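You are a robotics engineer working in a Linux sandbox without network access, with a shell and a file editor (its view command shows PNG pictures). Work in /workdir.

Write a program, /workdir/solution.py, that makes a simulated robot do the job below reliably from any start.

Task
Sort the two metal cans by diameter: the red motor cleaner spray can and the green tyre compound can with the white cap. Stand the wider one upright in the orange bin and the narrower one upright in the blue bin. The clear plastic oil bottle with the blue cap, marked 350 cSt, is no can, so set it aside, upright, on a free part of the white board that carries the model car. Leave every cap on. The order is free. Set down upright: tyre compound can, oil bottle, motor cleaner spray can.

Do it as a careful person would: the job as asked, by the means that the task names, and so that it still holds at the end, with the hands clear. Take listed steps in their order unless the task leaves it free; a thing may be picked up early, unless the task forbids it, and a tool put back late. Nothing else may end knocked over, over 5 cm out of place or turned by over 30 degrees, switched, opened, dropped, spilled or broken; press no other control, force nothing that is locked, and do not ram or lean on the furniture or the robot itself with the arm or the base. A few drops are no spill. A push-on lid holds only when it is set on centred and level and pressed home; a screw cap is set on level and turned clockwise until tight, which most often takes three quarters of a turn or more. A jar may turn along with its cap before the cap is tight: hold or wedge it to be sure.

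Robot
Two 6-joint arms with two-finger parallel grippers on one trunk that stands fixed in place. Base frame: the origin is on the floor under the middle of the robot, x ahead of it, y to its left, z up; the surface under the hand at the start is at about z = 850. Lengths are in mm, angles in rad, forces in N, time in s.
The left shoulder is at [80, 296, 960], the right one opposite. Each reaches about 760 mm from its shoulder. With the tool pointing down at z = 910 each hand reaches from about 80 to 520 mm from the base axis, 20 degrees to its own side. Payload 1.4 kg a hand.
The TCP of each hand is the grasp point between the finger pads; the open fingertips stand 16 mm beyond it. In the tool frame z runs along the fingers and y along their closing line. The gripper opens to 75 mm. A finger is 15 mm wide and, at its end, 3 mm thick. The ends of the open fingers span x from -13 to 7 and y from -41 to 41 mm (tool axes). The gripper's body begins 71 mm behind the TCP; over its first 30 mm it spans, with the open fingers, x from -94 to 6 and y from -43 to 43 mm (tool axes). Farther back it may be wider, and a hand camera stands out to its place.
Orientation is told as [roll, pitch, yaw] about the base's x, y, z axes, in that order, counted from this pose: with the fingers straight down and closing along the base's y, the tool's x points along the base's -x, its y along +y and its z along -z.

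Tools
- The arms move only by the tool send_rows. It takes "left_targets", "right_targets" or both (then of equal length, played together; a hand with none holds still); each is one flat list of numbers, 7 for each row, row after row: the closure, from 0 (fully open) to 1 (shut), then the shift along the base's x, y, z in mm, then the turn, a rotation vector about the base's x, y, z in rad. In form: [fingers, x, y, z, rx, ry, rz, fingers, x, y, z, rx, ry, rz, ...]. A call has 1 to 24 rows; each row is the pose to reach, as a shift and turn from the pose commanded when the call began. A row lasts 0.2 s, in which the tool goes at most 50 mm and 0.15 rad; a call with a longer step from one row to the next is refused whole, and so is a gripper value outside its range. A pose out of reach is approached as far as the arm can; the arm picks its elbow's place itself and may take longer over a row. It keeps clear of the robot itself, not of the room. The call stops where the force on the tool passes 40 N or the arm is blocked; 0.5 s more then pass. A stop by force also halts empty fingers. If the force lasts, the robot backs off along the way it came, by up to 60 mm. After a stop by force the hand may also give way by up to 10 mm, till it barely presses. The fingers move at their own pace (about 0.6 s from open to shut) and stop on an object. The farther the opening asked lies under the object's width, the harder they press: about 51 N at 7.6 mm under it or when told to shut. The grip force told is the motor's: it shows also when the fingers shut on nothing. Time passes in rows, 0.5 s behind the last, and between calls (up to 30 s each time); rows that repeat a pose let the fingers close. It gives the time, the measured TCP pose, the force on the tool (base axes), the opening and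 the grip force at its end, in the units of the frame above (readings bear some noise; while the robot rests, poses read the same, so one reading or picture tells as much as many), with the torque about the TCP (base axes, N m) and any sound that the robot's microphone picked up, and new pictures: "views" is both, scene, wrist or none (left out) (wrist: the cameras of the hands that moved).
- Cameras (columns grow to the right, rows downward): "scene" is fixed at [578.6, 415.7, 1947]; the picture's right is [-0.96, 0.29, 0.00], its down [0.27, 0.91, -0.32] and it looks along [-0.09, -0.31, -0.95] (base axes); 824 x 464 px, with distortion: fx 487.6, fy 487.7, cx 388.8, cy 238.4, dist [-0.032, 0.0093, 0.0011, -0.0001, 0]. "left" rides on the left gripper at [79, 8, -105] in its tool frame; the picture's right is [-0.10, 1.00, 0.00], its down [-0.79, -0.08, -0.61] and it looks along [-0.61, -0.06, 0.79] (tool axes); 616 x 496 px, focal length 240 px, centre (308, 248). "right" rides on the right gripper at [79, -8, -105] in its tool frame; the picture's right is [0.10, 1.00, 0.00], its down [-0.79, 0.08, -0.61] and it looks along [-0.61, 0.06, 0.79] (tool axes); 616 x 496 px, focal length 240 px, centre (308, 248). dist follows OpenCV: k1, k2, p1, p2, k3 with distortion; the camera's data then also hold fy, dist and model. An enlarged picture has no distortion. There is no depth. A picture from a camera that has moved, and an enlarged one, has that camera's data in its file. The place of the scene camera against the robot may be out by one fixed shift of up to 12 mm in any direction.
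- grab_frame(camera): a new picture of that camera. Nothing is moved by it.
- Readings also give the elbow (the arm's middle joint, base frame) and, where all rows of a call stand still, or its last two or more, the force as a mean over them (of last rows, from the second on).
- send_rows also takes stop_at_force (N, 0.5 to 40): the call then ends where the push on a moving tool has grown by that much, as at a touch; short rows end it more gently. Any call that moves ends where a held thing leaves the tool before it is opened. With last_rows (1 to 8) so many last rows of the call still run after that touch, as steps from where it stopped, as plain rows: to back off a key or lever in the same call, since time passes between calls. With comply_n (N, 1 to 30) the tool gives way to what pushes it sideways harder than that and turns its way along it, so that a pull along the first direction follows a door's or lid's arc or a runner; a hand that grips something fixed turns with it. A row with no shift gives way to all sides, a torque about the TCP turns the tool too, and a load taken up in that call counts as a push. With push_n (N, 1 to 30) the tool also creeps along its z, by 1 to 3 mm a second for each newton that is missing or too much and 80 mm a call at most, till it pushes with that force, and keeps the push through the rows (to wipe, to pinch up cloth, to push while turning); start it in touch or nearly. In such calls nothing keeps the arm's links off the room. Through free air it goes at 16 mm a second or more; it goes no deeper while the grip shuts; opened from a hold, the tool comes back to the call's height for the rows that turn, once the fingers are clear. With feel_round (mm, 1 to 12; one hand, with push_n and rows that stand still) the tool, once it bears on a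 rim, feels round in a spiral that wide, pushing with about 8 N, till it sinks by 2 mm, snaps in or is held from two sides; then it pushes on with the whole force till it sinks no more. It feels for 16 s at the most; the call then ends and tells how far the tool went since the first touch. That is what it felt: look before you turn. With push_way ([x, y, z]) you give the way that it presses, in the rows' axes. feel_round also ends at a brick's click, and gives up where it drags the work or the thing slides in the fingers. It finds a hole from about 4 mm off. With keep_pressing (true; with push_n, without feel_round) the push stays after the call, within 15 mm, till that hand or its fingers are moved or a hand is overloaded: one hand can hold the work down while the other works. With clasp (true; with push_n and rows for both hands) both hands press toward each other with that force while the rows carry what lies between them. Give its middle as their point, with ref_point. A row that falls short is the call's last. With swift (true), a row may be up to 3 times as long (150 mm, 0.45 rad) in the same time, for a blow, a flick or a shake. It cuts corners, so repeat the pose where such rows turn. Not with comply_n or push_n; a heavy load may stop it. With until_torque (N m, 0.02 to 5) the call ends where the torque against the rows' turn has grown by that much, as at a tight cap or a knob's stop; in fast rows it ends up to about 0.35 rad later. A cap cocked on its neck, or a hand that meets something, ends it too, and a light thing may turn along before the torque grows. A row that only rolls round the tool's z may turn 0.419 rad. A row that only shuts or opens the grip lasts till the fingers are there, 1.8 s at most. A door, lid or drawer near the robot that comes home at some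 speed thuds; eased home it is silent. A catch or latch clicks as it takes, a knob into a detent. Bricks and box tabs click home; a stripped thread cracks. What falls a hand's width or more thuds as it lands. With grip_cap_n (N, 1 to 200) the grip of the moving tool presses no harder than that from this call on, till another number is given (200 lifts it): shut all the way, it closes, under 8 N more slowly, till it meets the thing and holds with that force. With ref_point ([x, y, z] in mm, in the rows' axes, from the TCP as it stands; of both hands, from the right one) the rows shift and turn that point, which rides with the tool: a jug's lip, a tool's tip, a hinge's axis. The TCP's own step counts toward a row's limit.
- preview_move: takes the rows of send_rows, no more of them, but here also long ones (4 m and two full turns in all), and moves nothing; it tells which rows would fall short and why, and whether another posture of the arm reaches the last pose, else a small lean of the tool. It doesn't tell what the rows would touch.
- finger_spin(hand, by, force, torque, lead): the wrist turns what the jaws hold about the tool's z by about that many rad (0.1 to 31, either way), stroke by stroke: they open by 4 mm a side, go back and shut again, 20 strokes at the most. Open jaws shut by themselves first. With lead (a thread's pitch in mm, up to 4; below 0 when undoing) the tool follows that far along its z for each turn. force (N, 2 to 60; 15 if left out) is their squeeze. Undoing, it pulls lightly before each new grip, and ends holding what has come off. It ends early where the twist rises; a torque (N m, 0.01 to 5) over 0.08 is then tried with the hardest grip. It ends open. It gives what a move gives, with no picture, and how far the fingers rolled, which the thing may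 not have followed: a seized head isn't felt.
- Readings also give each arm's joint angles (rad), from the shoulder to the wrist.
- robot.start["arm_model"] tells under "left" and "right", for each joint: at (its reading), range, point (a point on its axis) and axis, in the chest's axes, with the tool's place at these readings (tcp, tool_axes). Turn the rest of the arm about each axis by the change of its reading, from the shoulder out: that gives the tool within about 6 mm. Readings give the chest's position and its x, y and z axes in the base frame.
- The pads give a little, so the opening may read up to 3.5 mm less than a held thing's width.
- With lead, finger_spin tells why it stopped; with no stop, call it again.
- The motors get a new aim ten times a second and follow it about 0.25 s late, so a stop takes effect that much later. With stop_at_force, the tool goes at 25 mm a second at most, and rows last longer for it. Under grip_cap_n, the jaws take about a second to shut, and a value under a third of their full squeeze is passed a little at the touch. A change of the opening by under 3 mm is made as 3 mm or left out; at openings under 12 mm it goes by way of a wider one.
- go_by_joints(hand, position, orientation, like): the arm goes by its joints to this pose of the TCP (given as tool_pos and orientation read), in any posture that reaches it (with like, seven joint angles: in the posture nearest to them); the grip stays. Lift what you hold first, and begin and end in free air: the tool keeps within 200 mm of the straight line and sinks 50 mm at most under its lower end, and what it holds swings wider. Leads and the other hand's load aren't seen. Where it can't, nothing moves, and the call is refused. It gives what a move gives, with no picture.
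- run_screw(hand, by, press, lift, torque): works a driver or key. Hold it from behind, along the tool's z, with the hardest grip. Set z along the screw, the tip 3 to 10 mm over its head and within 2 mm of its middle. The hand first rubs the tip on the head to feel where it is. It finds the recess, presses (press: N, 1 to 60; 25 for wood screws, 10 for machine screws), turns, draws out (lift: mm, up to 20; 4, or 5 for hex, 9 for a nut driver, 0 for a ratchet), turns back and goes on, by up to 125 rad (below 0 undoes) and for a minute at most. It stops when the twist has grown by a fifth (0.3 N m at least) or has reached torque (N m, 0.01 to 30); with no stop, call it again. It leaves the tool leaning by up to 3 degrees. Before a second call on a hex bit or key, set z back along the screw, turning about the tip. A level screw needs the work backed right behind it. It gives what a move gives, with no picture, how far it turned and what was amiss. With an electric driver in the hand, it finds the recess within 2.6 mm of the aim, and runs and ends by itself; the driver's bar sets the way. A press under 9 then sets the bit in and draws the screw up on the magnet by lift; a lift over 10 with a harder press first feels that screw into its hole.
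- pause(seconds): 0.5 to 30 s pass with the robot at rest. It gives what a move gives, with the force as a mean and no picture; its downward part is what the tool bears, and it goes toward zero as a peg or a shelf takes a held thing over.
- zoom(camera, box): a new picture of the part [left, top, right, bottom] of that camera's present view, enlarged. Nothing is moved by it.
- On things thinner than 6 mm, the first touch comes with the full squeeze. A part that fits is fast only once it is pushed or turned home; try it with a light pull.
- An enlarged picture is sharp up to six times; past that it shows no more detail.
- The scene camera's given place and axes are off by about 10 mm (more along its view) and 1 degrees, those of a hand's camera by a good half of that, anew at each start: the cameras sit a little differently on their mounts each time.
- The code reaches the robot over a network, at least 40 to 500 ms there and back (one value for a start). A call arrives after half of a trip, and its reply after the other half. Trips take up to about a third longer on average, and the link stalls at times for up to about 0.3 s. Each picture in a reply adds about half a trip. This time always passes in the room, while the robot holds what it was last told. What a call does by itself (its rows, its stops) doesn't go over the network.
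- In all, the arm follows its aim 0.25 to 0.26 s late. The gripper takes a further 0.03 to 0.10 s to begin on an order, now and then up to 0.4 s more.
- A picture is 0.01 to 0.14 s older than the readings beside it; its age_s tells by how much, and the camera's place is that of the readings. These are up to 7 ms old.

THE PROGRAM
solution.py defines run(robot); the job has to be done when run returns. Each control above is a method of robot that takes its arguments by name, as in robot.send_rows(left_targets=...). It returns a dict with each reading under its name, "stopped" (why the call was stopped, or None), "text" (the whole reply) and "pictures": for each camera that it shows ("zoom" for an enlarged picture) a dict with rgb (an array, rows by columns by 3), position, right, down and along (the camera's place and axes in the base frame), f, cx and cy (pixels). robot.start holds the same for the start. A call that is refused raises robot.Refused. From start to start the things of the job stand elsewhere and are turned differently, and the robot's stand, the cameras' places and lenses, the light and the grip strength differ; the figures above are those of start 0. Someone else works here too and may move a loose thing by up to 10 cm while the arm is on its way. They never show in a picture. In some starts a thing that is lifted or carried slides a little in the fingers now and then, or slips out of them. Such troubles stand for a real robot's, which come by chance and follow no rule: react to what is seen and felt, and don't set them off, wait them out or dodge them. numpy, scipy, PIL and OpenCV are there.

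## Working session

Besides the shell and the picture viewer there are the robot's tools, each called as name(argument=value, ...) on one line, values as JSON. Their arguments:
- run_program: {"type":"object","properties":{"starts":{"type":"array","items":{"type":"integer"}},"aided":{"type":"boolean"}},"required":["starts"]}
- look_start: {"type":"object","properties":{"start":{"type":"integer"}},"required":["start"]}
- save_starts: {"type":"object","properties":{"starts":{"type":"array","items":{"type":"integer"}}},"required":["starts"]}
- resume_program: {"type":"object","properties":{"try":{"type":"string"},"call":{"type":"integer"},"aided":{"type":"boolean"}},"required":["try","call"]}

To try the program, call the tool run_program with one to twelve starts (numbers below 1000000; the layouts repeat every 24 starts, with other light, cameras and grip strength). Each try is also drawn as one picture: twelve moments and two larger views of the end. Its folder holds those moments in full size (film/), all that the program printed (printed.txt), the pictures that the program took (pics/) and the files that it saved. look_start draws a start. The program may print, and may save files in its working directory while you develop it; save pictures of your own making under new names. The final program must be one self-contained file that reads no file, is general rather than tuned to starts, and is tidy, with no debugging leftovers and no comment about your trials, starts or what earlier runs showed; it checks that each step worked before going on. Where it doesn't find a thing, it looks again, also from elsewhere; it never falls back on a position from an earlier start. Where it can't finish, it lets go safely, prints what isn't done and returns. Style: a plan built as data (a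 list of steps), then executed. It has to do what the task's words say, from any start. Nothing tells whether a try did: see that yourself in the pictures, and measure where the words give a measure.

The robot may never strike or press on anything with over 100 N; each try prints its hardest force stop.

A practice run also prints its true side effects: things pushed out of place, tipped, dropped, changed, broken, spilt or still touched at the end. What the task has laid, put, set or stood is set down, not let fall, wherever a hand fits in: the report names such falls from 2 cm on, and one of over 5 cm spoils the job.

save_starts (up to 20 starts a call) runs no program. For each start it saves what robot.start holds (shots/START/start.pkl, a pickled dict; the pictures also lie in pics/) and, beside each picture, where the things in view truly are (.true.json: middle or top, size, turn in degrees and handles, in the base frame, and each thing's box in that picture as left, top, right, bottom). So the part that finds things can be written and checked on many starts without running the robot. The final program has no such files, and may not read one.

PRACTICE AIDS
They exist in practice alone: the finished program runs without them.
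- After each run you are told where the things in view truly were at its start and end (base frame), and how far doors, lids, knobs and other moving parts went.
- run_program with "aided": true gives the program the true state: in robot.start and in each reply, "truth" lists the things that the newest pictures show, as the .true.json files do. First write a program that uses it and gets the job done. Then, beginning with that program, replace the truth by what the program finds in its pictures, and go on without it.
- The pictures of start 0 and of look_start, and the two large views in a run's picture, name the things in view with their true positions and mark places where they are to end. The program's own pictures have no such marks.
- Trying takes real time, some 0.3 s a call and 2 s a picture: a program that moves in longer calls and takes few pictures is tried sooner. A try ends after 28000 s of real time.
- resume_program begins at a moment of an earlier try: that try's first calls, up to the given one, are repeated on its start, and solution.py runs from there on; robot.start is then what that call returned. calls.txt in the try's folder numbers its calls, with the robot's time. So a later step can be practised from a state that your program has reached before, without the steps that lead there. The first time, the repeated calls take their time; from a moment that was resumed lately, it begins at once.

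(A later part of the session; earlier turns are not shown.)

```bash
cd /workdir && ls && wc -l p*.py && cat p0_head.py p1_vision.py
```

```text
__pycache__
base.py
corr.pkl
data.py
dev.py
ds.py
ed.py
keep.py
kin.py
lst.py
mk.sh
mkds.py
mkt.sh
mont.py
old1
ov1.py
p0_head.py
p1_vision.py
p2_arm.py
p3_bench.py
p4_plan.py
p5_steps.py
p8_hook.py
p9_trace.py
pics
probe_touch.py
runs
shots
solution.py
start0
story.py
summ.py
t1.py
t10.py
t11.py
t12.py
t13.py
t14.py
t15.py
t16.py
t17.out
t17.py
t18.py
t19.py
t2.py
t20.py
t3.py
t4.py
t5.py
t6.py
t7.py
t8.py
t9.py
truecam.pkl
v
zooms.pkl
   68 p0_head.py
  299 p1_vision.py
  278 p2_arm.py
  287 p3_bench.py
  184 p4_plan.py
  268 p5_steps.py
   33 p8_hook.py
   83 p9_trace.py
   17 probe_touch.py
 1517 total
"""Sort two cans into bins by diameter and stand an oil bottle on the set-up board.

The scene camera maps the bench; each grasp and each set-down is then guided by the camera of
the hand that does it. Lengths are in mm, angles in rad, poses in the robot's base frame.
"""
from dataclasses import dataclass, field
from itertools import permutations

import cv2
import numpy as np
from scipy import ndimage
from scipy.spatial.distance import cdist
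from scipy.spatial.transform import Rotation

TABLE = 850.0
UP = np.array([0.0, 0.0, 1.0])
DOWN = np.diag([-1.0, 1.0, -1.0])
SIDE = {"left": 1, "right": -1}


def turn(vector):
    return Rotation.from_rotvec(vector).as_matrix()


def turn_between(start, end):
    return Rotation.from_matrix(end @ start.T).as_rotvec()


def about_z(angle):
    return turn(np.multiply.outer(angle, UP))


def unit(vector):
    return vector / (np.linalg.norm(vector, axis=-1, keepdims=True) + 1e-9)


def tipping(start, end):
    """The shortest turn that takes one direction to another."""
    axis = np.cross(start, end)
    return turn(unit(axis) * np.arctan2(np.linalg.norm(axis), start @ end))


def angle_between(first, second):
    return np.arccos(np.clip(unit(first) @ unit(second), -1, 1))


@dataclass
class Pose:
    pos: np.ndarray
    rot: np.ndarray = field(default_factory=lambda: np.eye(3))

    def __matmul__(self, other):
        return Pose(self.pos + self.rot @ other.pos, self.rot @ other.rot)

    def inverse(self):
        return Pose(-self.rot.T @ self.pos, self.rot.T)

    def apply(self, points):
        return self.pos + np.asarray(points) @ self.rot.T

    def shifted(self, shift):
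        return Pose(self.pos + shift, self.rot)

    @property
    def axis(self):
        return self.rot[:, 2]


# ---------------------------------------------------------------- pictures and edge models

LIGHT, RED, ORANGE, BLUE, GREEN, YELLOW, HAZE, CHANGED = range(8)
CONTRAST = np.array([0.17, 0.12, 0.11, 0.12, 0.05, 0.1, 0.025])
WEAK_FIT, GOOD_FIT, SURE_FIT = 0.22, 0.34, 0.47
SIDE_SLANT = 0.45


class View:
    """A picture as white-balanced colour channels, with its camera.

    HAZE is the slight darkening that clear plastic brings to a light surface.
    """

    def __init__(self, picture, correction=None):
        self.data = picture
        axes = np.column_stack([picture[name] for name in ("right", "down", "along")])
        self.camera = Pose(np.array(picture["position"], float), axes)
        if correction is not None:
            self.camera = correction @ self.camera
        rgb = cv2.GaussianBlur(picture["rgb"].astype(np.float32), (0, 0), 0.7)
        grey = rgb.mean(2) / np.percentile(rgb.mean(2), 85)
        pixels = rgb[::4, ::4].reshape(-1, 3)
        plain = pixels[(pixels.min(1) > 50) & (pixels.max(1) < 248) & (np.ptp(pixels, axis=1) < 0.3 * pixels.max(1))]
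        if len(plain) > 50:
            cast = np.median(plain / plain.sum(1, keepdims=True), axis=0)
            rgb = np.minimum(rgb * (cast.max() / cast), 255)
        r, g, b = np.moveaxis(rgb / np.percentile(rgb.mean(2), 85), 2, 0)
        bare = cv2.erode(np.minimum(np.minimum(r, g), b), np.ones((5, 5))) > 0.6
        ground = cv2.blur(grey * bare, (31, 31)) / (cv2.blur(bare * 1.0, (31, 31)) + 1e-3)
        self.channels = np.maximum(0, np.stack([
            (r + g + b) / 3, r - g - np.clip(3 * (g - b), 0, g), np.minimum(r - g, 2 * (g - b)), b - r,
            np.minimum(g - r, 2 * (g - b) + 0.1), np.minimum(r, g) - b, 1 + bare * (ground - grey), 0 * r])).astype(np.float32)
        self.size = np.array(rgb.shape[1::-1])

    def compare(self, earlier):
        """Mark what differs from an earlier picture of the same camera."""
        self.channels[CHANGED] = np.abs(self.channels[:HAZE] - earlier.channels[:HAZE]).max(0) > 0.14

    def project(self, points):
        points = np.asarray(points)
        offsets = (points - self.camera.pos.astype(points.dtype)).reshape(-1, 3)
        x, y, depth = self.camera.rot.T.astype(points.dtype) @ offsets.T
        depth = np.maximum(depth, 1.0)
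        x, y = x / depth, y / depth
        if "dist" in self.data:
            k1, k2, p1, p2, k3 = map(float, self.data["dist"])
            rr = np.minimum(x * x + y * y, 2.0)
            scale = 1 + rr * (k1 + rr * (k2 + rr * k3))
            x, y = (x * scale + 2 * p1 * x * y + p2 * (rr + 2 * x * x),
                    y * scale + 2 * p2 * x * y + p1 * (rr + 2 * y * y))
        fx, fy, cx, cy = (float(self.data.get(key, self.data["f"])) for key in ("f", "fy", "cx", "cy"))
        return np.stack([fx * x + cx - 0.5, fy * y + cy - 0.5], -1).reshape(*points.shape[:-1], 2)

    def contains(self, pixels):
        x, y = pixels[..., 0], pixels[..., 1]
        return (x > 2) & (y > 2) & (x < self.size[0] - 3) & (y < self.size[1] - 3)

    def sample(self, channel, pixels):
        """The values of one channel, or of a channel for each point, at rows of pixels."""
        width, height = map(int, self.size)
        x = np.clip(pixels[..., 0], 0, width - 1).astype(np.float32)
        y = (np.clip(pixels[..., 1], 0, height - 1) + channel * height).astype(np.float32)
        return cv2.remap(self.channels.reshape(-1, width), x, y, cv2.INTER_LINEAR, borderMode=cv2.BORDER_REPLICATE)

    def tint(self, channel, points, extent):
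        """How much of a colour shows within an extent of each point."""
        size = 1 + int(2 * extent * self.pixels_per_mm(np.array([450.0, 0.0, TABLE])))
        x, y = np.clip(self.project(points), 0, self.size - 1).astype(int).T
        return cv2.blur(self.channels[channel], (size, size))[y, x]

    def pixels_per_mm(self, point):
        return self.data["f"] / np.linalg.norm(point - self.camera.pos)


def vectors(x, y, z):
    return np.stack(np.broadcast_arrays(x, y, z), -1).astype(np.float32)


class Round:
    """A body of revolution, standing on its origin, described by the edges that it shows.

    sides: (z0, z1, radius, channel), stretches of the outline that have this colour inside
    bands: (z, radius, channel, sign), rings where the colour begins (+1) or ends (-1) going up
    discs: (z, radius, channel, sign, slant), circles with more (+1) or less (-1) of the colour
    inside, which show while the view slants from the axis by less than this
    band_slant: the slant from which on the bands show
    """

    def __init__(self, radius, height, sides, bands, discs, band_slant=0.3):
        self.radius, self.height = radius, height
        rows = []
        for z0, z1, r, channel in sides:
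            rows += [(z, r, 0, s, -1, 0, SIDE_SLANT, np.pi, channel)
                     for z in np.linspace(z0, z1, 3 + int((z1 - z0) / 8)) for s in (-1, 1)]
        for z, r, channel, sign in bands:
            rows += [(z, r, 0, s, 0, sign, band_slant, np.pi, channel) for s in np.linspace(-0.75, 0.75, 13)]
        for z, r, channel, sign, slant in discs:
            rows += [(z, r, a, 0, -sign, 0, 0, slant, channel) for a in np.linspace(0, 6, 23)]
        self.rows = np.array(rows, np.float32)
        self.channel = self.rows[:, -1].astype(int)

    def seen_end_on(self, pose, eye):
        """Whether the eye is so near its axis that its lean cannot be told."""
        return np.sin(angle_between(pose.axis, eye - pose.apply(self.height / 2 * UP))) < np.sin(SIDE_SLANT)

    def edges(self, eyes, pick=slice(None)):
        """Points, directions toward more colour, tangents and visibility, seen from each eye."""
        z, r, fixed, share, outward, upward, least, most, _ = self.rows[pick].T
        away = np.hypot(eyes[:, :1], eyes[:, 1:2]) + 1e-3
        angle = np.arctan2(eyes[:, 1:2], eyes[:, :1]) + fixed + share * np.arccos(np.minimum(r / away, 1))
        cos, sin = np.cos(angle), np.sin(angle)
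        side, slant = np.abs(share) == 1, np.arctan2(away, eyes[:, 2:] - z)
        upward = upward * np.maximum(1, 0.5 * (least < 0.3) / np.maximum(slant, 0.08))
        return (vectors(r * cos, r * sin, z), vectors(outward * cos, outward * sin, upward),
                vectors(-sin * ~side, cos * ~side, side), (slant >= least) & (slant < most))


class Box:
    """A box standing on its origin, described by level edges on its four sides.

    lines: (z, inset, facing, slope, channel, sign); an edge shows where its side faces the camera
    (facing 1), faces away (-1) or either (0), seen at this slope from the vertical or more,
    with more (+1) or less (-1) of the colour inside
    disc: (x, y, z, radius), a light circle on its top
    """

    def __init__(self, size, height, lines, spacing, disc=None):
        self.half, self.height = np.array(size) / 2, height
        self.radius = np.hypot(*self.half)
        rows = []
        for z, inset, facing, slope, channel, sign in lines:
            half = self.half - inset
            for a, b in ((1, 0), (-1, 0), (0, 1), (0, -1)):
                reach = half[abs(a)] - 8
                rows += [(a * half[0] + abs(b) * t, b * half[1] + abs(a) * t, z, a, b, facing, slope, sign, channel)
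                         for t in np.linspace(-reach, reach, int(2 * reach / spacing))]
        if disc:
            x, y, z, r = disc
            rows += [(x + r * np.cos(t), y + r * np.sin(t), z, np.cos(t), np.sin(t), 0, 0, 1, LIGHT)
                     for t in np.linspace(-1.9, 1.9, 50)]
        self.rows = np.array(rows, np.float32)
        self.channel = self.rows[:, -1].astype(int)

    def edges(self, eyes, pick=slice(None)):
        x, y, z, a, b, facing, slope, sign, _ = self.rows[pick].T
        dx, dy, dz = eyes[:, :1] - x, eyes[:, 1:2] - y, eyes[:, 2:] - z
        seen = facing * (dx * a + dy * b) >= slope * dz
        rise = (self.height - z) / np.maximum(dz, 1)
        through_top = (np.abs(x + rise * dx) < self.half[0] - 4) & (np.abs(y + rise * dy) < self.half[1] - 4)
        seen &= (facing >= 0) | (z == self.height) | through_top
        x, a, b = (np.broadcast_to(part, seen.shape) for part in (x, a, b))
        return vectors(x, y, z), vectors(-a * sign, -b * sign, 0), vectors(-b, a, 0), seen


def parts_bin(colour):
    return Box((95, 150), 50, spacing=7, lines=[
        (50, 0, -1, 0, colour, 1), (0, 1, 1, 0, colour, 1), (50, 0, 1, 0.35, LIGHT, 1), (3, 4, -1, 0.35, LIGHT, 1)])


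class Fingers:
    """The outline of the open fingers near their tips, in the tool frame: dark on a lighter ground."""

    LINES = (((-6.5, 36.9, 10.0), (-40.5, 38.9, -27.0), -1),
             ((7.5, 40.0, 13.0), (7.5, 42.9, -3.0), 1),
             ((7.5, 44.0, -11.0), (7.5, 56.5, -41.0), 1))

    def __init__(self):
        rows = []
        for s in (-1, 1):
            for start, end, outward in self.LINES:
                start, end = np.array(start) * [1, s, 1], np.array(end) * [1, s, 1]
                rows += [(point, (0, s * outward, 0), unit(end - start)) for point in np.linspace(start, end, 10)]
        self.rows = np.array(rows, np.float32)
        self.channel = np.full(len(rows), LIGHT)

    def edges(self, eyes, pick=slice(None)):
        rows = np.broadcast_to(self.rows[pick], (len(eyes),) + self.rows[pick].shape)
        return rows[:, :, 0], rows[:, :, 1], rows[:, :, 2], np.ones(rows.shape[:2], bool)


def placed_edges(view, shape, positions, rotations, hidden=None, pick=slice(None)):
    """A shape's edges at many poses, in the base frame, and which of them the picture shows."""
    eyes = np.einsum("kji,kj->ki", rotations, view.camera.pos - positions).astype(np.float32)
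    *local, seen = shape.edges(eyes, pick)
    turns = np.ascontiguousarray(rotations.transpose(0, 2, 1), np.float32)
    points, inward, tangents = (part @ turns for part in local)
    points = points + positions[:, None].astype(np.float32)
    seen = seen & view.contains(view.project(points))
    if hidden is not None:
        seen &= ~hidden(points)
    return points, inward, tangents, seen


def match(view, shape, positions, rotations, width, hidden=None, pick=slice(None)):
    """How well each pose agrees with the picture, up to 1, by the contrast across its edges."""
    channel = shape.channel[pick]
    doubt = len(channel) * min(0.08, 9 / len(shape.channel))
    scores = []
    for i in range(0, len(positions), 500):
        points, inward, _, seen = placed_edges(view, shape, positions[i:i + 500], rotations[i:i + 500], hidden, pick)
        inside, outside = (view.sample(channel, view.project(points + s * float(width) * inward)) for s in (1, -1))
        agreement = np.tanh((inside - outside) / CONTRAST[channel]) * seen
        scores.append(agreement.sum(1) / (seen.sum(1) + doubt))
    return np.concatenate(scores)


def rate(view, shape, pose, width, hidden=None):
    return match(view, shape, pose.pos[None], pose.rot[None], width, hidden)[0]


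def search(view, shape, points, rotations, width, count=1, hidden=None, height=0.0):
    """The best few poses, well apart, out of every point combined with every rotation.

    The points are those of the shape's axis at the given height.
    """
    if not len(points):
        return []
    rotations = np.reshape(rotations, (-1, 3, 3))
    points, rotations = np.repeat(points, len(rotations), 0), np.tile(rotations, (len(points), 1, 1))
    positions = points - height * rotations[:, :, 2]
    if len(positions) > 4000:
        rough = match(view, shape, positions, rotations, width, hidden, slice(None, None, 4))
        keep = np.argsort(-rough)[:2500]
        positions, rotations = positions[keep], rotations[keep]
    scores = match(view, shape, positions, rotations, width, hidden)
    found = []
    while len(found) < count and np.isfinite(scores.max()):
        best = scores.argmax()
        found.append(Pose(positions[best], rotations[best]))
        scores[np.linalg.norm(positions - positions[best], axis=1) < 30] = -np.inf
    return found


def fit(view, shape, pose, slack, hidden=None, prior=None, pivot=None, reaches=(8, 6, 4, 3, 2, 1.5)):
    """Refine a pose by drawing its edges onto those of the picture; gives the pose and its score.

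    slack: how far the pose may be from the prior, as three shifts and three turns about the pivot
    """
    prior = prior or pose
    anchor = np.zeros(3) if pivot is None else prior.inverse().apply(pivot)
    stiffness = np.diag(1 / np.square(np.maximum(slack, 1e-4)))
    for reach in reaches:
        points, inward, tangents, seen = (
            part[0] for part in placed_edges(view, shape, pose.pos[None], pose.rot[None], hidden))
        points, inward, tangents = (part[seen].astype(float) for part in (points, inward, tangents))
        channel = shape.channel[seen]
        if len(points) < 8:
            return pose, 0.0
        pixels = view.project(points)
        normals = unit(view.project(points + tangents) - pixels)[:, ::-1] * [1, -1]
        normals *= np.sign(((view.project(points + inward) - pixels) * normals).sum(1))[:, None]
        span = max(2.0, reach * view.pixels_per_mm(points.mean(0)))
        steps = np.linspace(-span, span, 41)
        lines = pixels[:, None] + steps[:, None] * normals[:, None]
        rise = (view.sample(channel[:, None], lines + 1.2 * normals[:, None])
                - view.sample(channel[:, None], lines - 1.2 * normals[:, None]))
        best = (rise * (1 - 0.4 * (steps / span) ** 2)).argmax(1)
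        strength = np.clip(rise[np.arange(len(best)), best] / (0.6 * CONTRAST[channel]), 0, 1) ** 2
        strength *= (best > 0) & (best < len(steps) - 1)
        centre = pose.apply(anchor)
        by_shift = np.stack([((view.project(points + e) - pixels) * normals).sum(1) for e in np.eye(3)], 1)
        jacobian = np.hstack([by_shift, np.cross(points - centre, by_shift)])
        offset = np.r_[centre - prior.apply(anchor), turn_between(prior.rot, pose.rot)]
        change = np.zeros(6)
        for tolerance in (span, span / 2, span / 4, span / 4):
            weights = strength / (1 + ((steps[best] - jacobian @ change) / max(tolerance, 0.7)) ** 2) ** 2 / 2
            change = np.linalg.solve((jacobian.T * weights) @ jacobian + stiffness,
                                     (jacobian.T * weights) @ steps[best] - stiffness @ offset)
        rot = turn(change[3:]) @ pose.rot
        pose = Pose(centre + change[:3] - rot @ anchor, rot)
    return pose, rate(view, shape, pose, max(2.0, 2 / view.pixels_per_mm(pose.pos)), hidden)


def grid(low, high, step):
    """Points between two corners, at most one step apart."""
    axes = [np.linspace(a, b, 1 + int(np.ceil((b - a) / step))) for a, b in zip(low, high)]
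    return np.stack(np.meshgrid(*axes), -1).reshape(-1, 3)


SPRAY_CAN = Round(33, 193, sides=[(8, 62, 32.4, RED), (114, 149, 32.4, RED)],
                  bands=[(4.2, 32.4, RED, 1), (66.8, 32.4, RED, -1), (110, 32.4, RED, 1), (154.2, 32.4, RED, -1)],
                  discs=[(159, 30, LIGHT, -1, 0.45), (177, 16.5, LIGHT, 1, 0.42)], band_slant=0.09)
TYRE_CAN = Round(26, 94, sides=[(13, 46, 25.8, GREEN), (56, 65, 25.8, GREEN)],
                 bands=[(7.2, 25.8, LIGHT, 1), (9.8, 25.8, YELLOW, -1), (49.5, 25.8, YELLOW, 1),
                        (52.5, 25.8, LIGHT, -1), (68.3, 25.8, LIGHT, 1), (68.3, 25.8, GREEN, -1)],
                 discs=[(93, 17.5, LIGHT, 1, 0.7), (71, 24, LIGHT, -1, 0.33)])
OIL_BOTTLE = Round(18.5, 113, sides=[(60.5, 68.5, 18, BLUE), (99, 110, 12.7, BLUE)],
                   bands=[(15, 18, YELLOW, -1), (58.6, 18, BLUE, 1), (70.5, 18, BLUE, -1), (97, 12.7, BLUE, 1)],
                   discs=[(112.6, 12.7, BLUE, 1, 0.7)])
CLEAR_CUP = Round(24, 58, sides=[], bands=[], discs=[(58, 23.5, HAZE, 1, 0.8)])
ORANGE_BIN, BLUE_BIN = parts_bin(ORANGE), parts_bin(BLUE)
BOARD = Box((419, 295), 17, spacing=10, lines=[(17, 0, 0, 0, LIGHT, 1), (3, 0, 1, 0.55, LIGHT, -1)])
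CHEST_PLATE = Box((238, 853), 40, spacing=18, disc=(-86.6, 0, 44, 43.2),
                  lines=[(40, 0, -1, 0, LIGHT, -1), (40, 0, 1, 0, LIGHT, 1)])
CHEST_PLATE_POSE = Pose(np.array([49.3, 0.0, 834.0]))
FINGERS = Fingers()
```

```bash
cd /workdir && cat p2_arm.py p3_bench.py
```

```text
# ---------------------------------------------------------------- reach and clearance

OPEN, PALM = 75.0, 71.0
UPPER_ARM, FOREARM, FOREARM_BEND, WRIST_LINK = 264.0, 252.3, 0.24, 74.0
WRIST = np.array([-43.5, 0.0, -166.6])
SHOULDER_OUT, SHOULDER_HEIGHT = 20.0, 960.0
WANTED_CLEARANCE = 25.0
BLOCKED = 1000.0


class Setback(Exception):
    """A step did not work; the bench has to be looked at afresh."""


def arm_base(side):
    return np.array([60.0, 300.0 * SIDE[side], 0.0])


def bearing(side, point):
    away = point - arm_base(side)
    return np.arctan2(away[1], away[0])


def aim(yaw, pitch):
    """The tool's axes with the fingers raised from straight down by pitch, toward yaw."""
    return about_z(yaw) @ turn([0, -pitch, 0]) @ DOWN


def strain(side, positions, rotations):
    """The cost of each tool pose: it grows near the arm's limits and is BLOCKED beyond them."""
    wrist = positions + rotations @ WRIST - arm_base(side)
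    out = unit(wrist * [1, 1, 0])
    across = np.stack([-out[..., 1], out[..., 0], out[..., 2]], -1)
    along = rotations[..., 2]
    sway = np.abs(np.arcsin(np.clip((along * across).sum(-1), -1, 1)))
    pitch = np.arctan2((along * out).sum(-1), along[..., 2]) % (2 * np.pi)
    roll = np.abs(np.arctan2((rotations[..., 0] * across).sum(-1), (rotations[..., 1] * across).sum(-1)))
    ahead = (wrist * out).sum(-1) - SHOULDER_OUT - WRIST_LINK * np.sin(pitch)
    above = wrist[..., 2] - SHOULDER_HEIGHT - WRIST_LINK * np.cos(pitch)
    span = np.hypot(ahead, above)
    upper = np.arctan2(ahead, above) - np.arccos(
        np.clip((UPPER_ARM ** 2 + span ** 2 - FOREARM ** 2) / (2 * UPPER_ARM * span), -1, 1))
    fore = np.arctan2(ahead - UPPER_ARM * np.sin(upper), above - UPPER_ARM * np.cos(upper))
    margin = np.min([(UPPER_ARM + FOREARM - 8 - span) / 200, (span - 120) / 200, upper + 1.45,
                     1.48 - np.abs(pitch - fore - FOREARM_BEND), 1.48 - sway, 2.0 - roll], axis=0)
    return 3 * (sway + roll) + 600 * np.maximum(0.26 - margin, 0) ** 2 + BLOCKED * (margin < 0)


def within_reach(side, pose):
    """The pose, drawn in toward its arm's base as far as it takes to reach it with ease."""
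    steps = np.arange(0, 250, 5)
    positions = pose.pos + np.outer(steps, unit((arm_base(side) - pose.pos) * [1, 1, 0]))
    costs = strain(side, positions, np.broadcast_to(pose.rot, (len(steps), 3, 3))) + 0.4 * steps
    return Pose(positions[costs.argmin()], pose.rot)


def sweep(path):
    """Closely spaced positions and rotations along a path of poses."""
    positions, rotations = [], []
    for start, end in zip(path, path[1:]):
        shift, rotation = end.pos - start.pos, turn_between(start.rot, end.rot)
        share = np.linspace(0, 1, 2 + int(max(np.linalg.norm(shift) / 14, np.linalg.norm(rotation) / 0.1)))[:, None]
        positions.append(start.pos + share * shift)
        rotations.append(turn(share * rotation) @ start.rot)
    return np.concatenate(positions), np.concatenate(rotations)


def hand_balls(gap):
    """The hand as balls (x, y, z, radius, is a finger) in the tool frame."""
    finger = [(2, 2, 11, 4), (-8, 2, 11, 4), (1, 3, -3, 5), (-16, 3, -5, 5), (-2, 7, -22, 8), (-28, 6, -24, 8),
              (-5, 11, -46, 13), (-35, 10, -48, 13), (-62, 6, -48, 10), (-85, 6, -60, 10)]
    balls = [(x, s * (gap / 2 + y), z, r, 1) for x, y, z, r in finger for s in (-1, 1)]
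    balls += [(x, y, -84, 18, 0) for x in (-10, -45, -80) for y in (-30, 0, 30)]
    balls += [(-44, 0, z, r, 0) for z, r in ((-120, 35), (-165, 35), (-205, 42), (-245, 45))]
    balls += [(-100, 0, -166, 35, 0), (20, 0, -110, 8, 0), (50, 0, -110, 8, 0), (85, 0, -113, 19, 0)]
    return np.array(balls, float)


def loaded_balls(shape, held):
    """The hand and the skin of what it holds, as balls."""
    angle, z = np.meshgrid(np.arange(10) * np.pi / 5, np.linspace(0, shape.height - 25, 5))
    points = held.apply(vectors(shape.radius * np.cos(angle), shape.radius * np.sin(angle), z).reshape(-1, 3))
    return np.vstack([hand_balls(2 * shape.radius), np.column_stack([points, np.tile([1, 0], (len(points), 1))])])


@dataclass
class Room:
    """What is in the way: upright pillars (x, y, radius, top), and a floor for all but the fingers."""

    pillars: np.ndarray
    floor: float

    def clearance(self, side, path, balls):
        """The least gap that the balls keep on a path of tool poses; -100 where it is out of reach."""
        positions, rotations = sweep(path)
        if strain(side, positions[1:], rotations[1:]).max() >= BLOCKED:
            return -100.0
        centres = positions[:, None] + balls[:, :3] @ rotations.transpose(0, 2, 1)
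        bottoms = centres[..., 2] - balls[:, 3]
        gap = min(WANTED_CLEARANCE, (bottoms - np.where(balls[:, 4] > 0, TABLE + 3, self.floor)).min())
        radii = np.broadcast_to(balls[:, 3], bottoms.shape)
        for top in np.unique(self.pillars[:, 3]):
            group, low = self.pillars[self.pillars[:, 3] == top], bottoms < top + WANTED_CLEARANCE
            if low.any():
                beside = (cdist(centres[low][:, :2], group[:, :2]) - group[:, 2]).min(1)
                above = centres[low][:, 2] - top
                apart = np.where((beside > 0) & (above > 0), np.hypot(beside, above), np.maximum(beside, above))
                gap = min(gap, (apart - radii[low]).min())
        return gap

    def cost(self, side, path, balls):
        gap = self.clearance(side, path, balls)
        return (WANTED_CLEARANCE - gap) ** 2 / 30 + BLOCKED * (gap < -2)

    def route(self, side, start, goal, balls):
        """The lowest clear way from start to goal, as waypoints.

        It rises, crosses, if need be on a curve, and comes down.
        """
        best, widest = [goal], -np.inf
        lowest = max(start.pos[2], goal.pos[2])
        attainable = min(self.clearance(side, [end, end], balls) for end in (start, goal))
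        for height in np.arange(lowest, max(lowest + 1, 1260), 25):
            up, over = (within_reach(side, Pose(np.r_[end.pos[:2], height], end.rot)) for end in (start, goal))
            middle = Pose((up.pos + over.pos) / 2, turn(turn_between(up.rot, over.rot) / 2) @ up.rot)
            inward = unit((arm_base(side) - middle.pos) * [1, 1, 0])
            for detour in ([], [middle.shifted(70 * inward)], [middle.shifted(-70 * inward)]):
                path = [up, *detour, over, goal] if height > lowest else [*detour, goal]
                gap = self.clearance(side, [start] + path, balls)
                if gap > widest + 2:
                    best, widest = path, gap
                if gap > max(attainable, 0) - 3:
                    return path
        return best


def behind_capsule(eye, points, start, end, radius):
    """Which points a rod of this radius hides from the eye."""
    rays, rod, offset = points - eye, end - start, start - eye
    rr, rd, dd = (rays * rays).sum(-1), rays @ rod, rod @ rod
    along_rod = np.clip((rd * (rays @ offset) - rr * (offset @ rod)) / (rr * dd - rd * rd + 1e-9), 0, 1)
    nearest = offset + along_rod[..., None] * rod
    along_ray = np.clip((nearest * rays).sum(-1) / rr, 0, 1)
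    return np.linalg.norm(nearest - along_ray[..., None] * rays, axis=-1) < radius


# ---------------------------------------------------------------- the hands


class Hand:
    """One arm. Poses are true poses: the motors' reading, corrected by what the camera has seen."""

    def __init__(self, robot, side, readings):
        self.robot, self.side, self.readings = robot, side, readings
        self.error = Pose(np.zeros(3))
        self.mount = None
        self.closure = 0.0
        self.load = None
        self.held = None
        self.rest = Pose(arm_base(side) + [110, 240 * SIDE[side], 1130], aim(1.14 * SIDE[side], 0.7))

    def read(self, readings=None):
        readings = readings or self.readings
        rot = Rotation.from_euler("xyz", readings[self.side + "_orientation"]).as_matrix() @ DOWN
        return Pose(np.array(readings[self.side + "_tool_pos"], float), rot)

    @property
    def pose(self):
        return self.read() @ self.error

    @property
    def load_pose(self):
        return self.pose @ self.held

    @property
    def gap(self):
        return self.readings[self.side + "_finger_gap"]

    def balls(self):
        return loaded_balls(self.load.shape, self.held) if self.load else hand_balls(self.gap)

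    def send(self, rows, **options):
        """Play rows of shifts and turns; a stop or a lost load is a Setback."""
        targets = [float(value) for row in rows for value in (self.closure, *row)]
        reply = self.robot.send_rows(**{self.side + "_targets": targets}, views="none", **options)
        self.readings.update(reply)
        trace("send", self, reply)
        if self.load and self.gap < 8:
            name, self.load = self.load.name, None
            raise Setback(f"the {name} slipped out of the hand")
        if reply["stopped"]:
            raise Setback(reply["stopped"])

    def change_to(self, target):
        """The shift and the turn that take the hand to a pose."""
        start, end = self.read(), target @ self.error.inverse()
        return np.r_[end.pos - start.pos, turn_between(start.rot, end.rot)]

    def move(self, target, step=35.0, tolerance=10.0):
        """Go straight to a pose in eased rows, and make up for the joints' friction."""
        for _ in range(3):
            change = self.change_to(target)
            count = int(np.ceil(max(np.linalg.norm(change[:3]), 320 * np.linalg.norm(change[3:]), 1) / step))
            shares = np.cumsum([0, 0.5] + [1.0] * (count - 1) + [0.5]) / count
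            for first in range(0, count + 1, 24):
                self.send(np.outer(shares[first + 1:first + 25] - shares[first], change))
            if np.linalg.norm(self.pose.pos - target.pos) < tolerance:
                break

    def follow(self, path, step=35.0):
        for waypoint in path:
            change = self.change_to(waypoint)
            if np.linalg.norm(change[:3]) > 6 or np.linalg.norm(change[3:]) > 0.04:
                self.move(waypoint, step)

    def sink(self, rows, change=np.zeros(6)):
        """Creep down until the load bears on something, making a small change of pose; gives how far it sank."""
        height = self.pose.pos[2]
        shares = np.minimum(np.arange(1, rows + 1) / 4, 1)
        self.send(np.outer(shares, change), push_n=2, push_way=[0, 0, -1])
        return height - self.pose.pos[2]

    def set_gap(self, gap):
        self.closure = float(np.clip(1 - gap / OPEN, 0, 1))
        self.send(np.zeros((4, 6)))

    def view(self):
        reply = self.robot.grab_frame(camera=self.side)
        return View(reply["pictures"][self.side], self.pose @ self.mount @ self.read().inverse())

    def calibrate(self):
        """Find how the camera really sits on the hand from where it sees the open fingers."""
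        tries = []
        start = self.robot.start
        for reply, tool in ((self.robot.grab_frame(camera=self.side), self.read()), (start, self.read(start))):
            view = View(reply["pictures"][self.side])
            guess, = search(view, FINGERS, tool.pos + grid([-18] * 3, [18] * 3, 3), tool.rot, 2)
            seen, score = fit(view, FINGERS, guess, [8] * 3 + [0.01] * 3, prior=tool, reaches=(4, 3, 2, 1.5))
            tries.append((score, seen.inverse() @ tool))
        score, mount = max(tries, key=lambda found: found[0])
        trace("mount", self.side, [t[0] for t in tries], [t[1].pos for t in tries])
        self.mount = mount if score > SURE_FIT else Pose(np.zeros(3))

    def hides(self, eye, points):
        """Which points lie behind the fingers or the load, seen from the eye."""
        tool = self.pose.inverse()
        start, ends = tool.apply(eye), tool.apply(points)
        hidden = self.load.hides(eye, points, self.load_pose) if self.load else False
        for y in np.outer([-1, 1], [self.gap / 2 + 2, self.gap / 2 + 8]).ravel():
            share = (y - start[1]) / (ends[..., 1] - start[1] + 1e-6)
            x, z = (start[i] + share * (ends[..., i] - start[i]) for i in (0, 2))
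            hidden |= (share > 0) & (share < 1) & (z < 19) & (x < 10) & (x > z - 35)
        return hidden

    def trust(self, seen, actual):
        """Correct the hand's pose so that something seen at one pose comes to lie at its actual one."""
        self.error = self.read().inverse() @ actual @ seen.inverse() @ self.pose

    def check_load(self, view, hidden):
        """See how the load sits in the fingers now."""
        shape, tool, expected = self.load.shape, self.pose, self.load_pose
        if shape.seen_end_on(expected, view.camera.pos):
            return
        closing, overhang = tool.rot[:, 1], shape.height - self.held.inverse().pos[2]
        shifts = grid([-15, 0, -overhang - 15], [15, 0, 12], 3) @ np.array([np.cross(closing, expected.axis), closing, expected.axis])
        found = []
        for swing in np.linspace(-0.4, 0.4, 9):
            lean = turn(swing * closing)
            positions = tool.pos + (expected.pos - tool.pos + shifts) @ lean.T
            scores = match(view, shape, positions, np.tile(lean @ expected.rot, (len(shifts), 1, 1)), 2.5, hidden)
            found.append((scores.max() - 0.1 * abs(swing), Pose(positions[scores.argmax()], lean @ expected.rot)))
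        guess = max(found, key=lambda result: result[0])[1]
        seen, score = fit(view, shape, guess, [8, 8, 8, 0.08, 0.08, 0.08], hidden, pivot=tool.pos, reaches=(4, 3, 2, 1.5))
        trace("load", self.load, seen, score, view, self)
        if score > GOOD_FIT:
            self.held = tool.inverse() @ Pose(seen.pos, tipping(expected.axis, seen.axis) @ expected.rot)


# ---------------------------------------------------------------- the bench

WORK_AREA = ([285, -660, TABLE], [740, 660, TABLE])
BARE_AREA = ([300, -640, TABLE], [530, 640, TABLE])
BOARD_AREA = ([620, -450, TABLE], [950, 450, TABLE])
BIN_FLOOR = 3.0
HAND_CAMERA_RANGE = 520.0
PATCH = 230.0
STAY_BONUS, TIPPED_PENALTY = 0.12, 0.05
TURNS = about_z(np.arange(32) * np.pi / 16)
SMALL_THINGS_TOP = TABLE + 48
CAR_TOP = TABLE + 85


def upright(pose):
    return angle_between(pose.axis, UP) < 0.25


@dataclass(eq=False)
class Thing:
    name: str
    shape: object
    colour: int
    grip_heights: tuple = ()
    pose: Pose = None
    last_seen: Pose = None
    diameter: float = 0.0
    goal: "Thing" = None
    set_down: bool = False
    attempts: int = 0

    @property
    def standing(self):
        return upright(self.pose)

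    @property
    def middle(self):
        return self.pose.apply(self.shape.height / 2 * UP)

    def covers(self, point, inset=0.0):
        """Whether a point is within a box's outline."""
        return bool(self.pose and (np.abs(self.pose.inverse().apply(point)[:2]) < self.shape.half - inset).all())

    def pillars(self, pose=None):
        """The room that it takes up, as upright pillars (x, y, radius, top)."""
        pose, shape = pose or self.pose, self.shape
        if isinstance(shape, Box):
            points = pose.apply(shape.rows[shape.rows[:, 2] == shape.height, :3])[:, :2]
            return np.unique(np.column_stack([points, np.tile([1, TABLE + shape.height], (len(points), 1))]), axis=0)
        points = pose.apply(np.outer(np.linspace(0, shape.height, 9), UP))
        top = points[:, 2].max() + shape.radius * np.hypot(*pose.axis[:2])
        return np.column_stack([points[:, :2], np.tile([shape.radius, top], (9, 1))])

    def hides(self, eye, points, pose=None):
        """Which points it hides from the eye."""
        pose, shape = pose or self.pose, self.shape
        if isinstance(shape, Box):
            eye, points = pose.inverse().apply(eye), pose.inverse().apply(points)
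            at_rim = points + (eye - points) * np.maximum(shape.height - points[..., 2:], 0) / (eye[2] - points[..., 2:])
            return np.not_equal(*((np.abs(part[..., :2]) < shape.half).all(-1) for part in (points, at_rim)))
        ends = pose.apply(np.outer([0.4 * shape.radius, shape.height - shape.radius], UP))
        return behind_capsule(eye, points, *ends, shape.radius + 3)


class Bench:
    """What stands where, as the scene camera shows it."""

    def __init__(self, robot):
        self.robot = robot
        self.spray_can = Thing("motor cleaner spray can", SPRAY_CAN, RED, grip_heights=(122,))
        self.tyre_can = Thing("tyre compound can", TYRE_CAN, GREEN, grip_heights=(36, 45, 54))
        self.bottle = Thing("oil bottle", OIL_BOTTLE, BLUE, grip_heights=(54, 64))
        self.orange_bin, self.blue_bin = Thing("orange bin", ORANGE_BIN, ORANGE), Thing("blue bin", BLUE_BIN, BLUE)
        self.board, self.cup = Thing("white board", BOARD, LIGHT), Thing("clear cup", CLEAR_CUP, HAZE)
        self.items = [self.spray_can, self.tyre_can, self.bottle]
        self.bins = [self.orange_bin, self.blue_bin]
        self.correction = None
        self.overview, self.first_overview, self.patch_views = None, None, {}
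        self.board_spots = []
        self.clutter = np.zeros((0, 4))

    def room(self, without=None, poses=None, floor=SMALL_THINGS_TOP):
        """Everything in the way, with one thing left out and some at other poses."""
        things = [thing for thing in self.items + self.bins + [self.cup] if thing.pose and thing is not without]
        pillars = [thing.pillars((poses or {}).get(thing)) for thing in things]
        return Room(np.vstack([self.clutter] + pillars), floor)

    def support(self, point):
        """The height of what a thing at this point rests on."""
        if self.board.covers(point):
            return TABLE + BOARD.height
        return TABLE + BIN_FLOOR * any(parts_bin.covers(point) for parts_bin in self.bins)

    def hidden_in(self, view, *left_out):
        """A test for the points that other things hide, apart from those left out."""
        others = [thing for thing in self.items + self.bins if thing.pose and thing not in left_out]
        return lambda points: np.any([np.zeros(points.shape[:-1], bool)]
                                     + [thing.hides(view.camera.pos, points) for thing in others], axis=0)

    def take_overview(self):
        """A new picture from the scene camera, whose place is checked against the robot's chest plate."""
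        reply = self.robot.grab_frame(camera="scene")
        picture = reply["pictures"]["scene"]
        if self.correction is None:
            view, plate = View(picture), CHEST_PLATE_POSE
            guess, = search(view, CHEST_PLATE, plate.pos + grid([-80, -80, 0], [80, 80, 0], 4), plate.rot, 6)
            seen, score = fit(view, CHEST_PLATE, guess, [9, 9, 14] + [0.017] * 3, prior=plate,
                              pivot=view.camera.pos, reaches=(20, 15, 10, 8, 6, 4, 3))
            trace("plate", score, seen.pos - plate.pos)
            self.correction = plate @ seen.inverse() if score > GOOD_FIT else Pose(np.zeros(3))
        self.overview, self.patch_views = View(picture, self.correction), {}
        self.first_overview = self.first_overview or self.overview
        self.overview.compare(self.first_overview)

    def close_up(self, point, extent):
        """An enlarged view of what lies within this extent of a point."""
        view = self.overview
        half = max(38, extent * view.pixels_per_mm(point))
        centre = np.clip(view.project(point), 10, view.size - 10)
        box = np.r_[np.maximum(centre - half, 0), np.minimum(centre + half, view.size)]
        reply = self.robot.zoom(camera="scene", box=[int(value) for value in box])
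        return View(reply["pictures"]["zoom"], self.correction)

    def patches(self, points):
        """The points in groups, each with an enlarged view of its part of the bench."""
        corner = np.array(WORK_AREA[0]) - 1
        cells = (points - corner) // PATCH
        for cell in map(tuple, np.unique(cells, axis=0)):
            if cell not in self.patch_views:
                self.patch_views[cell] = self.close_up(corner + np.add(cell, [0.5, 0.5, 0.3]) * PATCH, PATCH)
            yield self.patch_views[cell], points[(cells == cell).all(1)]

    def guesses(self, thing, hand_view):
        """Lists of poses that a thing may have: where it was, then the best matches standing, then tipped.

        Once it has been seen, the scene camera looks for it only where the bench has changed.
        """
        def best(count, turns, rise):
            found = [(rate(view, shape, pose, 2.5), pose) for view, part in patches
                     for pose in search(view, shape, part + rise * UP, turns, 2.5, 2, height=shape.height / 2)]
            return [pose for _, pose in sorted(found, key=lambda result: -result[0])[:count]]

        shape, view = thing.shape, hand_view or self.overview
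        if thing.last_seen:
            yield [thing.last_seen]
        if thing is self.board:
            yield search(view, shape, grid(*BOARD_AREA, 12), about_z(np.linspace(-0.3, 0.3, 11)), 10, count=3)
            return
        points = grid(*WORK_AREA, 3 if thing in self.items else 7)
        if hand_view:
            points = points[np.linalg.norm(points - view.camera.pos, axis=1) < HAND_CAMERA_RANGE]
        elif thing.last_seen:
            points = points[view.tint(CHANGED, points + 0.4 * shape.height * UP, shape.radius + 5) > 0.12]
        if thing in self.bins:
            points = points[view.tint(thing.colour, points + 30 * UP, 50) > 0.03]
            yield search(view, shape, points, TURNS[:16], 6, 3)
            return
        for other in self.items:
            if other is not thing and other.pose:
                points = points[np.linalg.norm((points - other.middle)[:, :2], axis=1) > 30]
        patches = [(view, points)] if hand_view else list(self.patches(points))
        yield best(4, np.eye(3), shape.height / 2)
        if thing.last_seen and not hand_view:
            yield [pose for tilt, count in ((np.pi / 2, 3), (1.05, 1), (0.5, 1)) for pose in best(
                count, TURNS @ turn([0, tilt, 0]), shape.radius * np.sin(tilt) + shape.height / 2 * np.cos(tilt))]

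    def inspect(self, thing, guess, view):
        """Fit a thing near a guessed pose; gives the pose and its score."""
        shape, hidden = thing.shape, self.hidden_in(view, thing)
        middle = guess.apply(shape.height / 2 * UP)
        sine, cosine = np.hypot(*guess.axis[:2]), abs(guess.axis[2])
        if isinstance(shape, Box):
            middle[2] = TABLE + shape.height / 2
            turns = about_z(np.arctan2(guess.rot[1, 0], guess.rot[0, 0]) + np.linspace(-12, 12, 9) / shape.radius)
            slack = [10, 10, 1, 0.005, 0.005, 0.1]
        elif sine < 0.25:
            middle[2] = self.support(middle) + shape.height / 2
            turns, slack = np.eye(3), [10, 10, 1, 0.035, 0.035, 0]
        else:
            middle[2] = self.support(middle) + shape.radius * sine + shape.height / 2 * cosine
            turns = about_z(np.linspace(-0.15, 0.15, 5)) @ guess.rot
            slack = [10, 10, 1 + 15 * sine * cosine, 0.02 + 0.3 * cosine, 0.02 + 0.3 * cosine, 0.2]
        points = middle + grid([-20, -20, 0], [20, 20, 0], 2.5)
        guess, = search(view, shape, points, turns, 2.5, 1, hidden, shape.height / 2)
        pivot = guess.pos if sine < 0.25 else guess.apply(shape.height / 2 * UP)
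        pose, score = fit(view, shape, guess, slack, hidden, pivot=pivot, reaches=(6, 4, 3, 2, 1.5))
        trace("inspect", thing.name, pose.pos, pose.axis, score)
        return pose, score

    def find(self, thing, hand_view=None):
        """Look for a thing in the overview and in close-ups of it, or else in a hand's view."""
        shape = thing.shape
        thing.last_seen = thing.pose or thing.last_seen
        best = (SURE_FIT if hand_view else GOOD_FIT, None, None)
        undisturbed = thing.set_down or not thing.attempts
        for guesses in self.guesses(thing, hand_view):
            stayed = False
            for guess in guesses:
                view = hand_view or self.close_up(guess.apply(shape.height / 2 * UP), max(shape.radius, shape.height / 3) + 55)
                pose, score = self.inspect(thing, guess, view)
                stayed = guess is thing.last_seen and np.linalg.norm(pose.pos - guess.pos) < 15
                score += STAY_BONUS * stayed - TIPPED_PENALTY * (not upright(pose))
                best = max(best, (score, pose, view), key=lambda result: result[0])
            if stayed and undisturbed and best[0] > SURE_FIT:
                break
        _, thing.pose, view = best
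        if thing in self.items and thing.pose and thing.standing and not thing.diameter:
            thing.diameter = self.measure(thing, view)

    @staticmethod
    def measure(thing, view):
        """A standing container's diameter, from how large it appears."""
        scales = np.linspace(0.8, 1.25, 46)
        top = thing.pose.apply(thing.shape.height * 0.85 * UP)
        positions = thing.pose.pos + np.outer(1 / scales - 1, top - view.camera.pos)
        scores = match(view, thing.shape, positions, np.tile(thing.pose.rot, (len(scales), 1, 1)), 1.0)
        return 2 * thing.shape.radius * scales[scores.argmax()]

    def map_cup(self):
        """Find the clear cup that stands on the bare part of the bench."""
        def verified(guess):
            view = self.close_up(guess.apply(CLEAR_CUP.height * UP), 160)
            pose, = search(view, CLEAR_CUP, guess.pos + grid([-15, -15, 0], [15, 15, 0], 1.5), np.eye(3), 2)
            trace("cup", pose.pos, rate(view, CLEAR_CUP, pose, 2))
            return rate(view, CLEAR_CUP, pose, 2), pose

        if self.cup.pose and verified(self.cup.pose)[0] > SURE_FIT:
            return
        guesses = search(self.overview, CLEAR_CUP, self.free_points(grid(*BARE_AREA, 3), 15, self.cup), np.eye(3), 3, count=4)
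        score, pose = max(map(verified, guesses), key=lambda result: result[0])
        if score > (SURE_FIT if self.cup.pose else GOOD_FIT):
            self.cup.pose = pose

    def map_board(self):
        """Note what stands on the board, and the free spots on it that are nearest to the robot."""
        pose, cell = self.board.pose, 3.0
        view = self.close_up(pose.apply([-70, 0, BOARD.height]), 230)
        x, y = np.meshgrid(*(np.arange(-half + 4, half - 3, cell) for half in BOARD.half), indexing="ij")
        points = pose.apply(vectors(x, y, BOARD.height))
        pixels = view.project(points)
        light, shown = view.sample(LIGHT, pixels), view.contains(pixels)
        coloured = np.max([view.sample(channel, pixels) for channel in (RED, BLUE, YELLOW)], axis=0) > 0.2
        free = shown & ~coloured & (light > 0.68 * np.percentile(light[shown], 85))
        taken = ndimage.binary_opening(~free, np.ones((2, 2)))
        known = self.hidden_in(view)(points)
        self.clutter = np.array([(*point[:2], 4, CAR_TOP) for point in points[::2, ::2][(taken & ~known)[::2, ::2]]]).reshape(-1, 4)
        if self.bottle.pose:
            taken &= ~self.bottle.hides(view.camera.pos, points)
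        space = ndimage.distance_transform_edt(np.pad(~taken, 1))[1:-1, 1:-1] * cell
        peaks = (space > 30) & (space >= np.minimum(ndimage.maximum_filter(space, (1, 15)), 42))
        self.board_spots = []
        for spot in points[peaks][np.argsort(points[peaks][:, 0] - 2 * np.minimum(space[peaks], 42))]:
            if len(self.board_spots) < 8 and all(np.linalg.norm(spot - other) > 22 for other in self.board_spots):
                self.board_spots.append(spot)
        trace("spots", np.array(self.board_spots))

    def free_points(self, points, space, without):
        """Those of the points that have this much space round them, with one thing left out."""
        pillars = self.room(without).pillars
        apart = np.concatenate([(cdist(part[:, :2], pillars[:, :2]) - pillars[:, 2]).min(1, initial=np.inf)
                                for part in np.array_split(points, 20)])
        return points[apart > space]

    def survey(self):
        self.take_overview()
        for thing in [self.board] + self.items + self.bins:
            self.find(thing)

    def map_surroundings(self):
        self.map_cup()
        if self.board.pose:
            self.map_board()

    def missing(self):
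        return [thing for thing in [self.board] + self.items + self.bins if thing.pose is None]

    def assign_goals(self):
        """The wider can goes to the orange bin, the narrower to the blue one, the bottle to the board."""
        narrower, wider = sorted((self.spray_can, self.tyre_can), key=lambda can: can.diameter or 2 * can.shape.radius)
        wider.goal, narrower.goal, self.bottle.goal = self.orange_bin, self.blue_bin, self.board

    def in_place(self, item):
        """Whether a container is seen standing in or on its goal."""
        inset = item.shape.radius - (0 if item.goal is self.board else 6)
        return bool(item.pose and item.goal and item.standing and item.goal.covers(item.pose.pos, inset))
```

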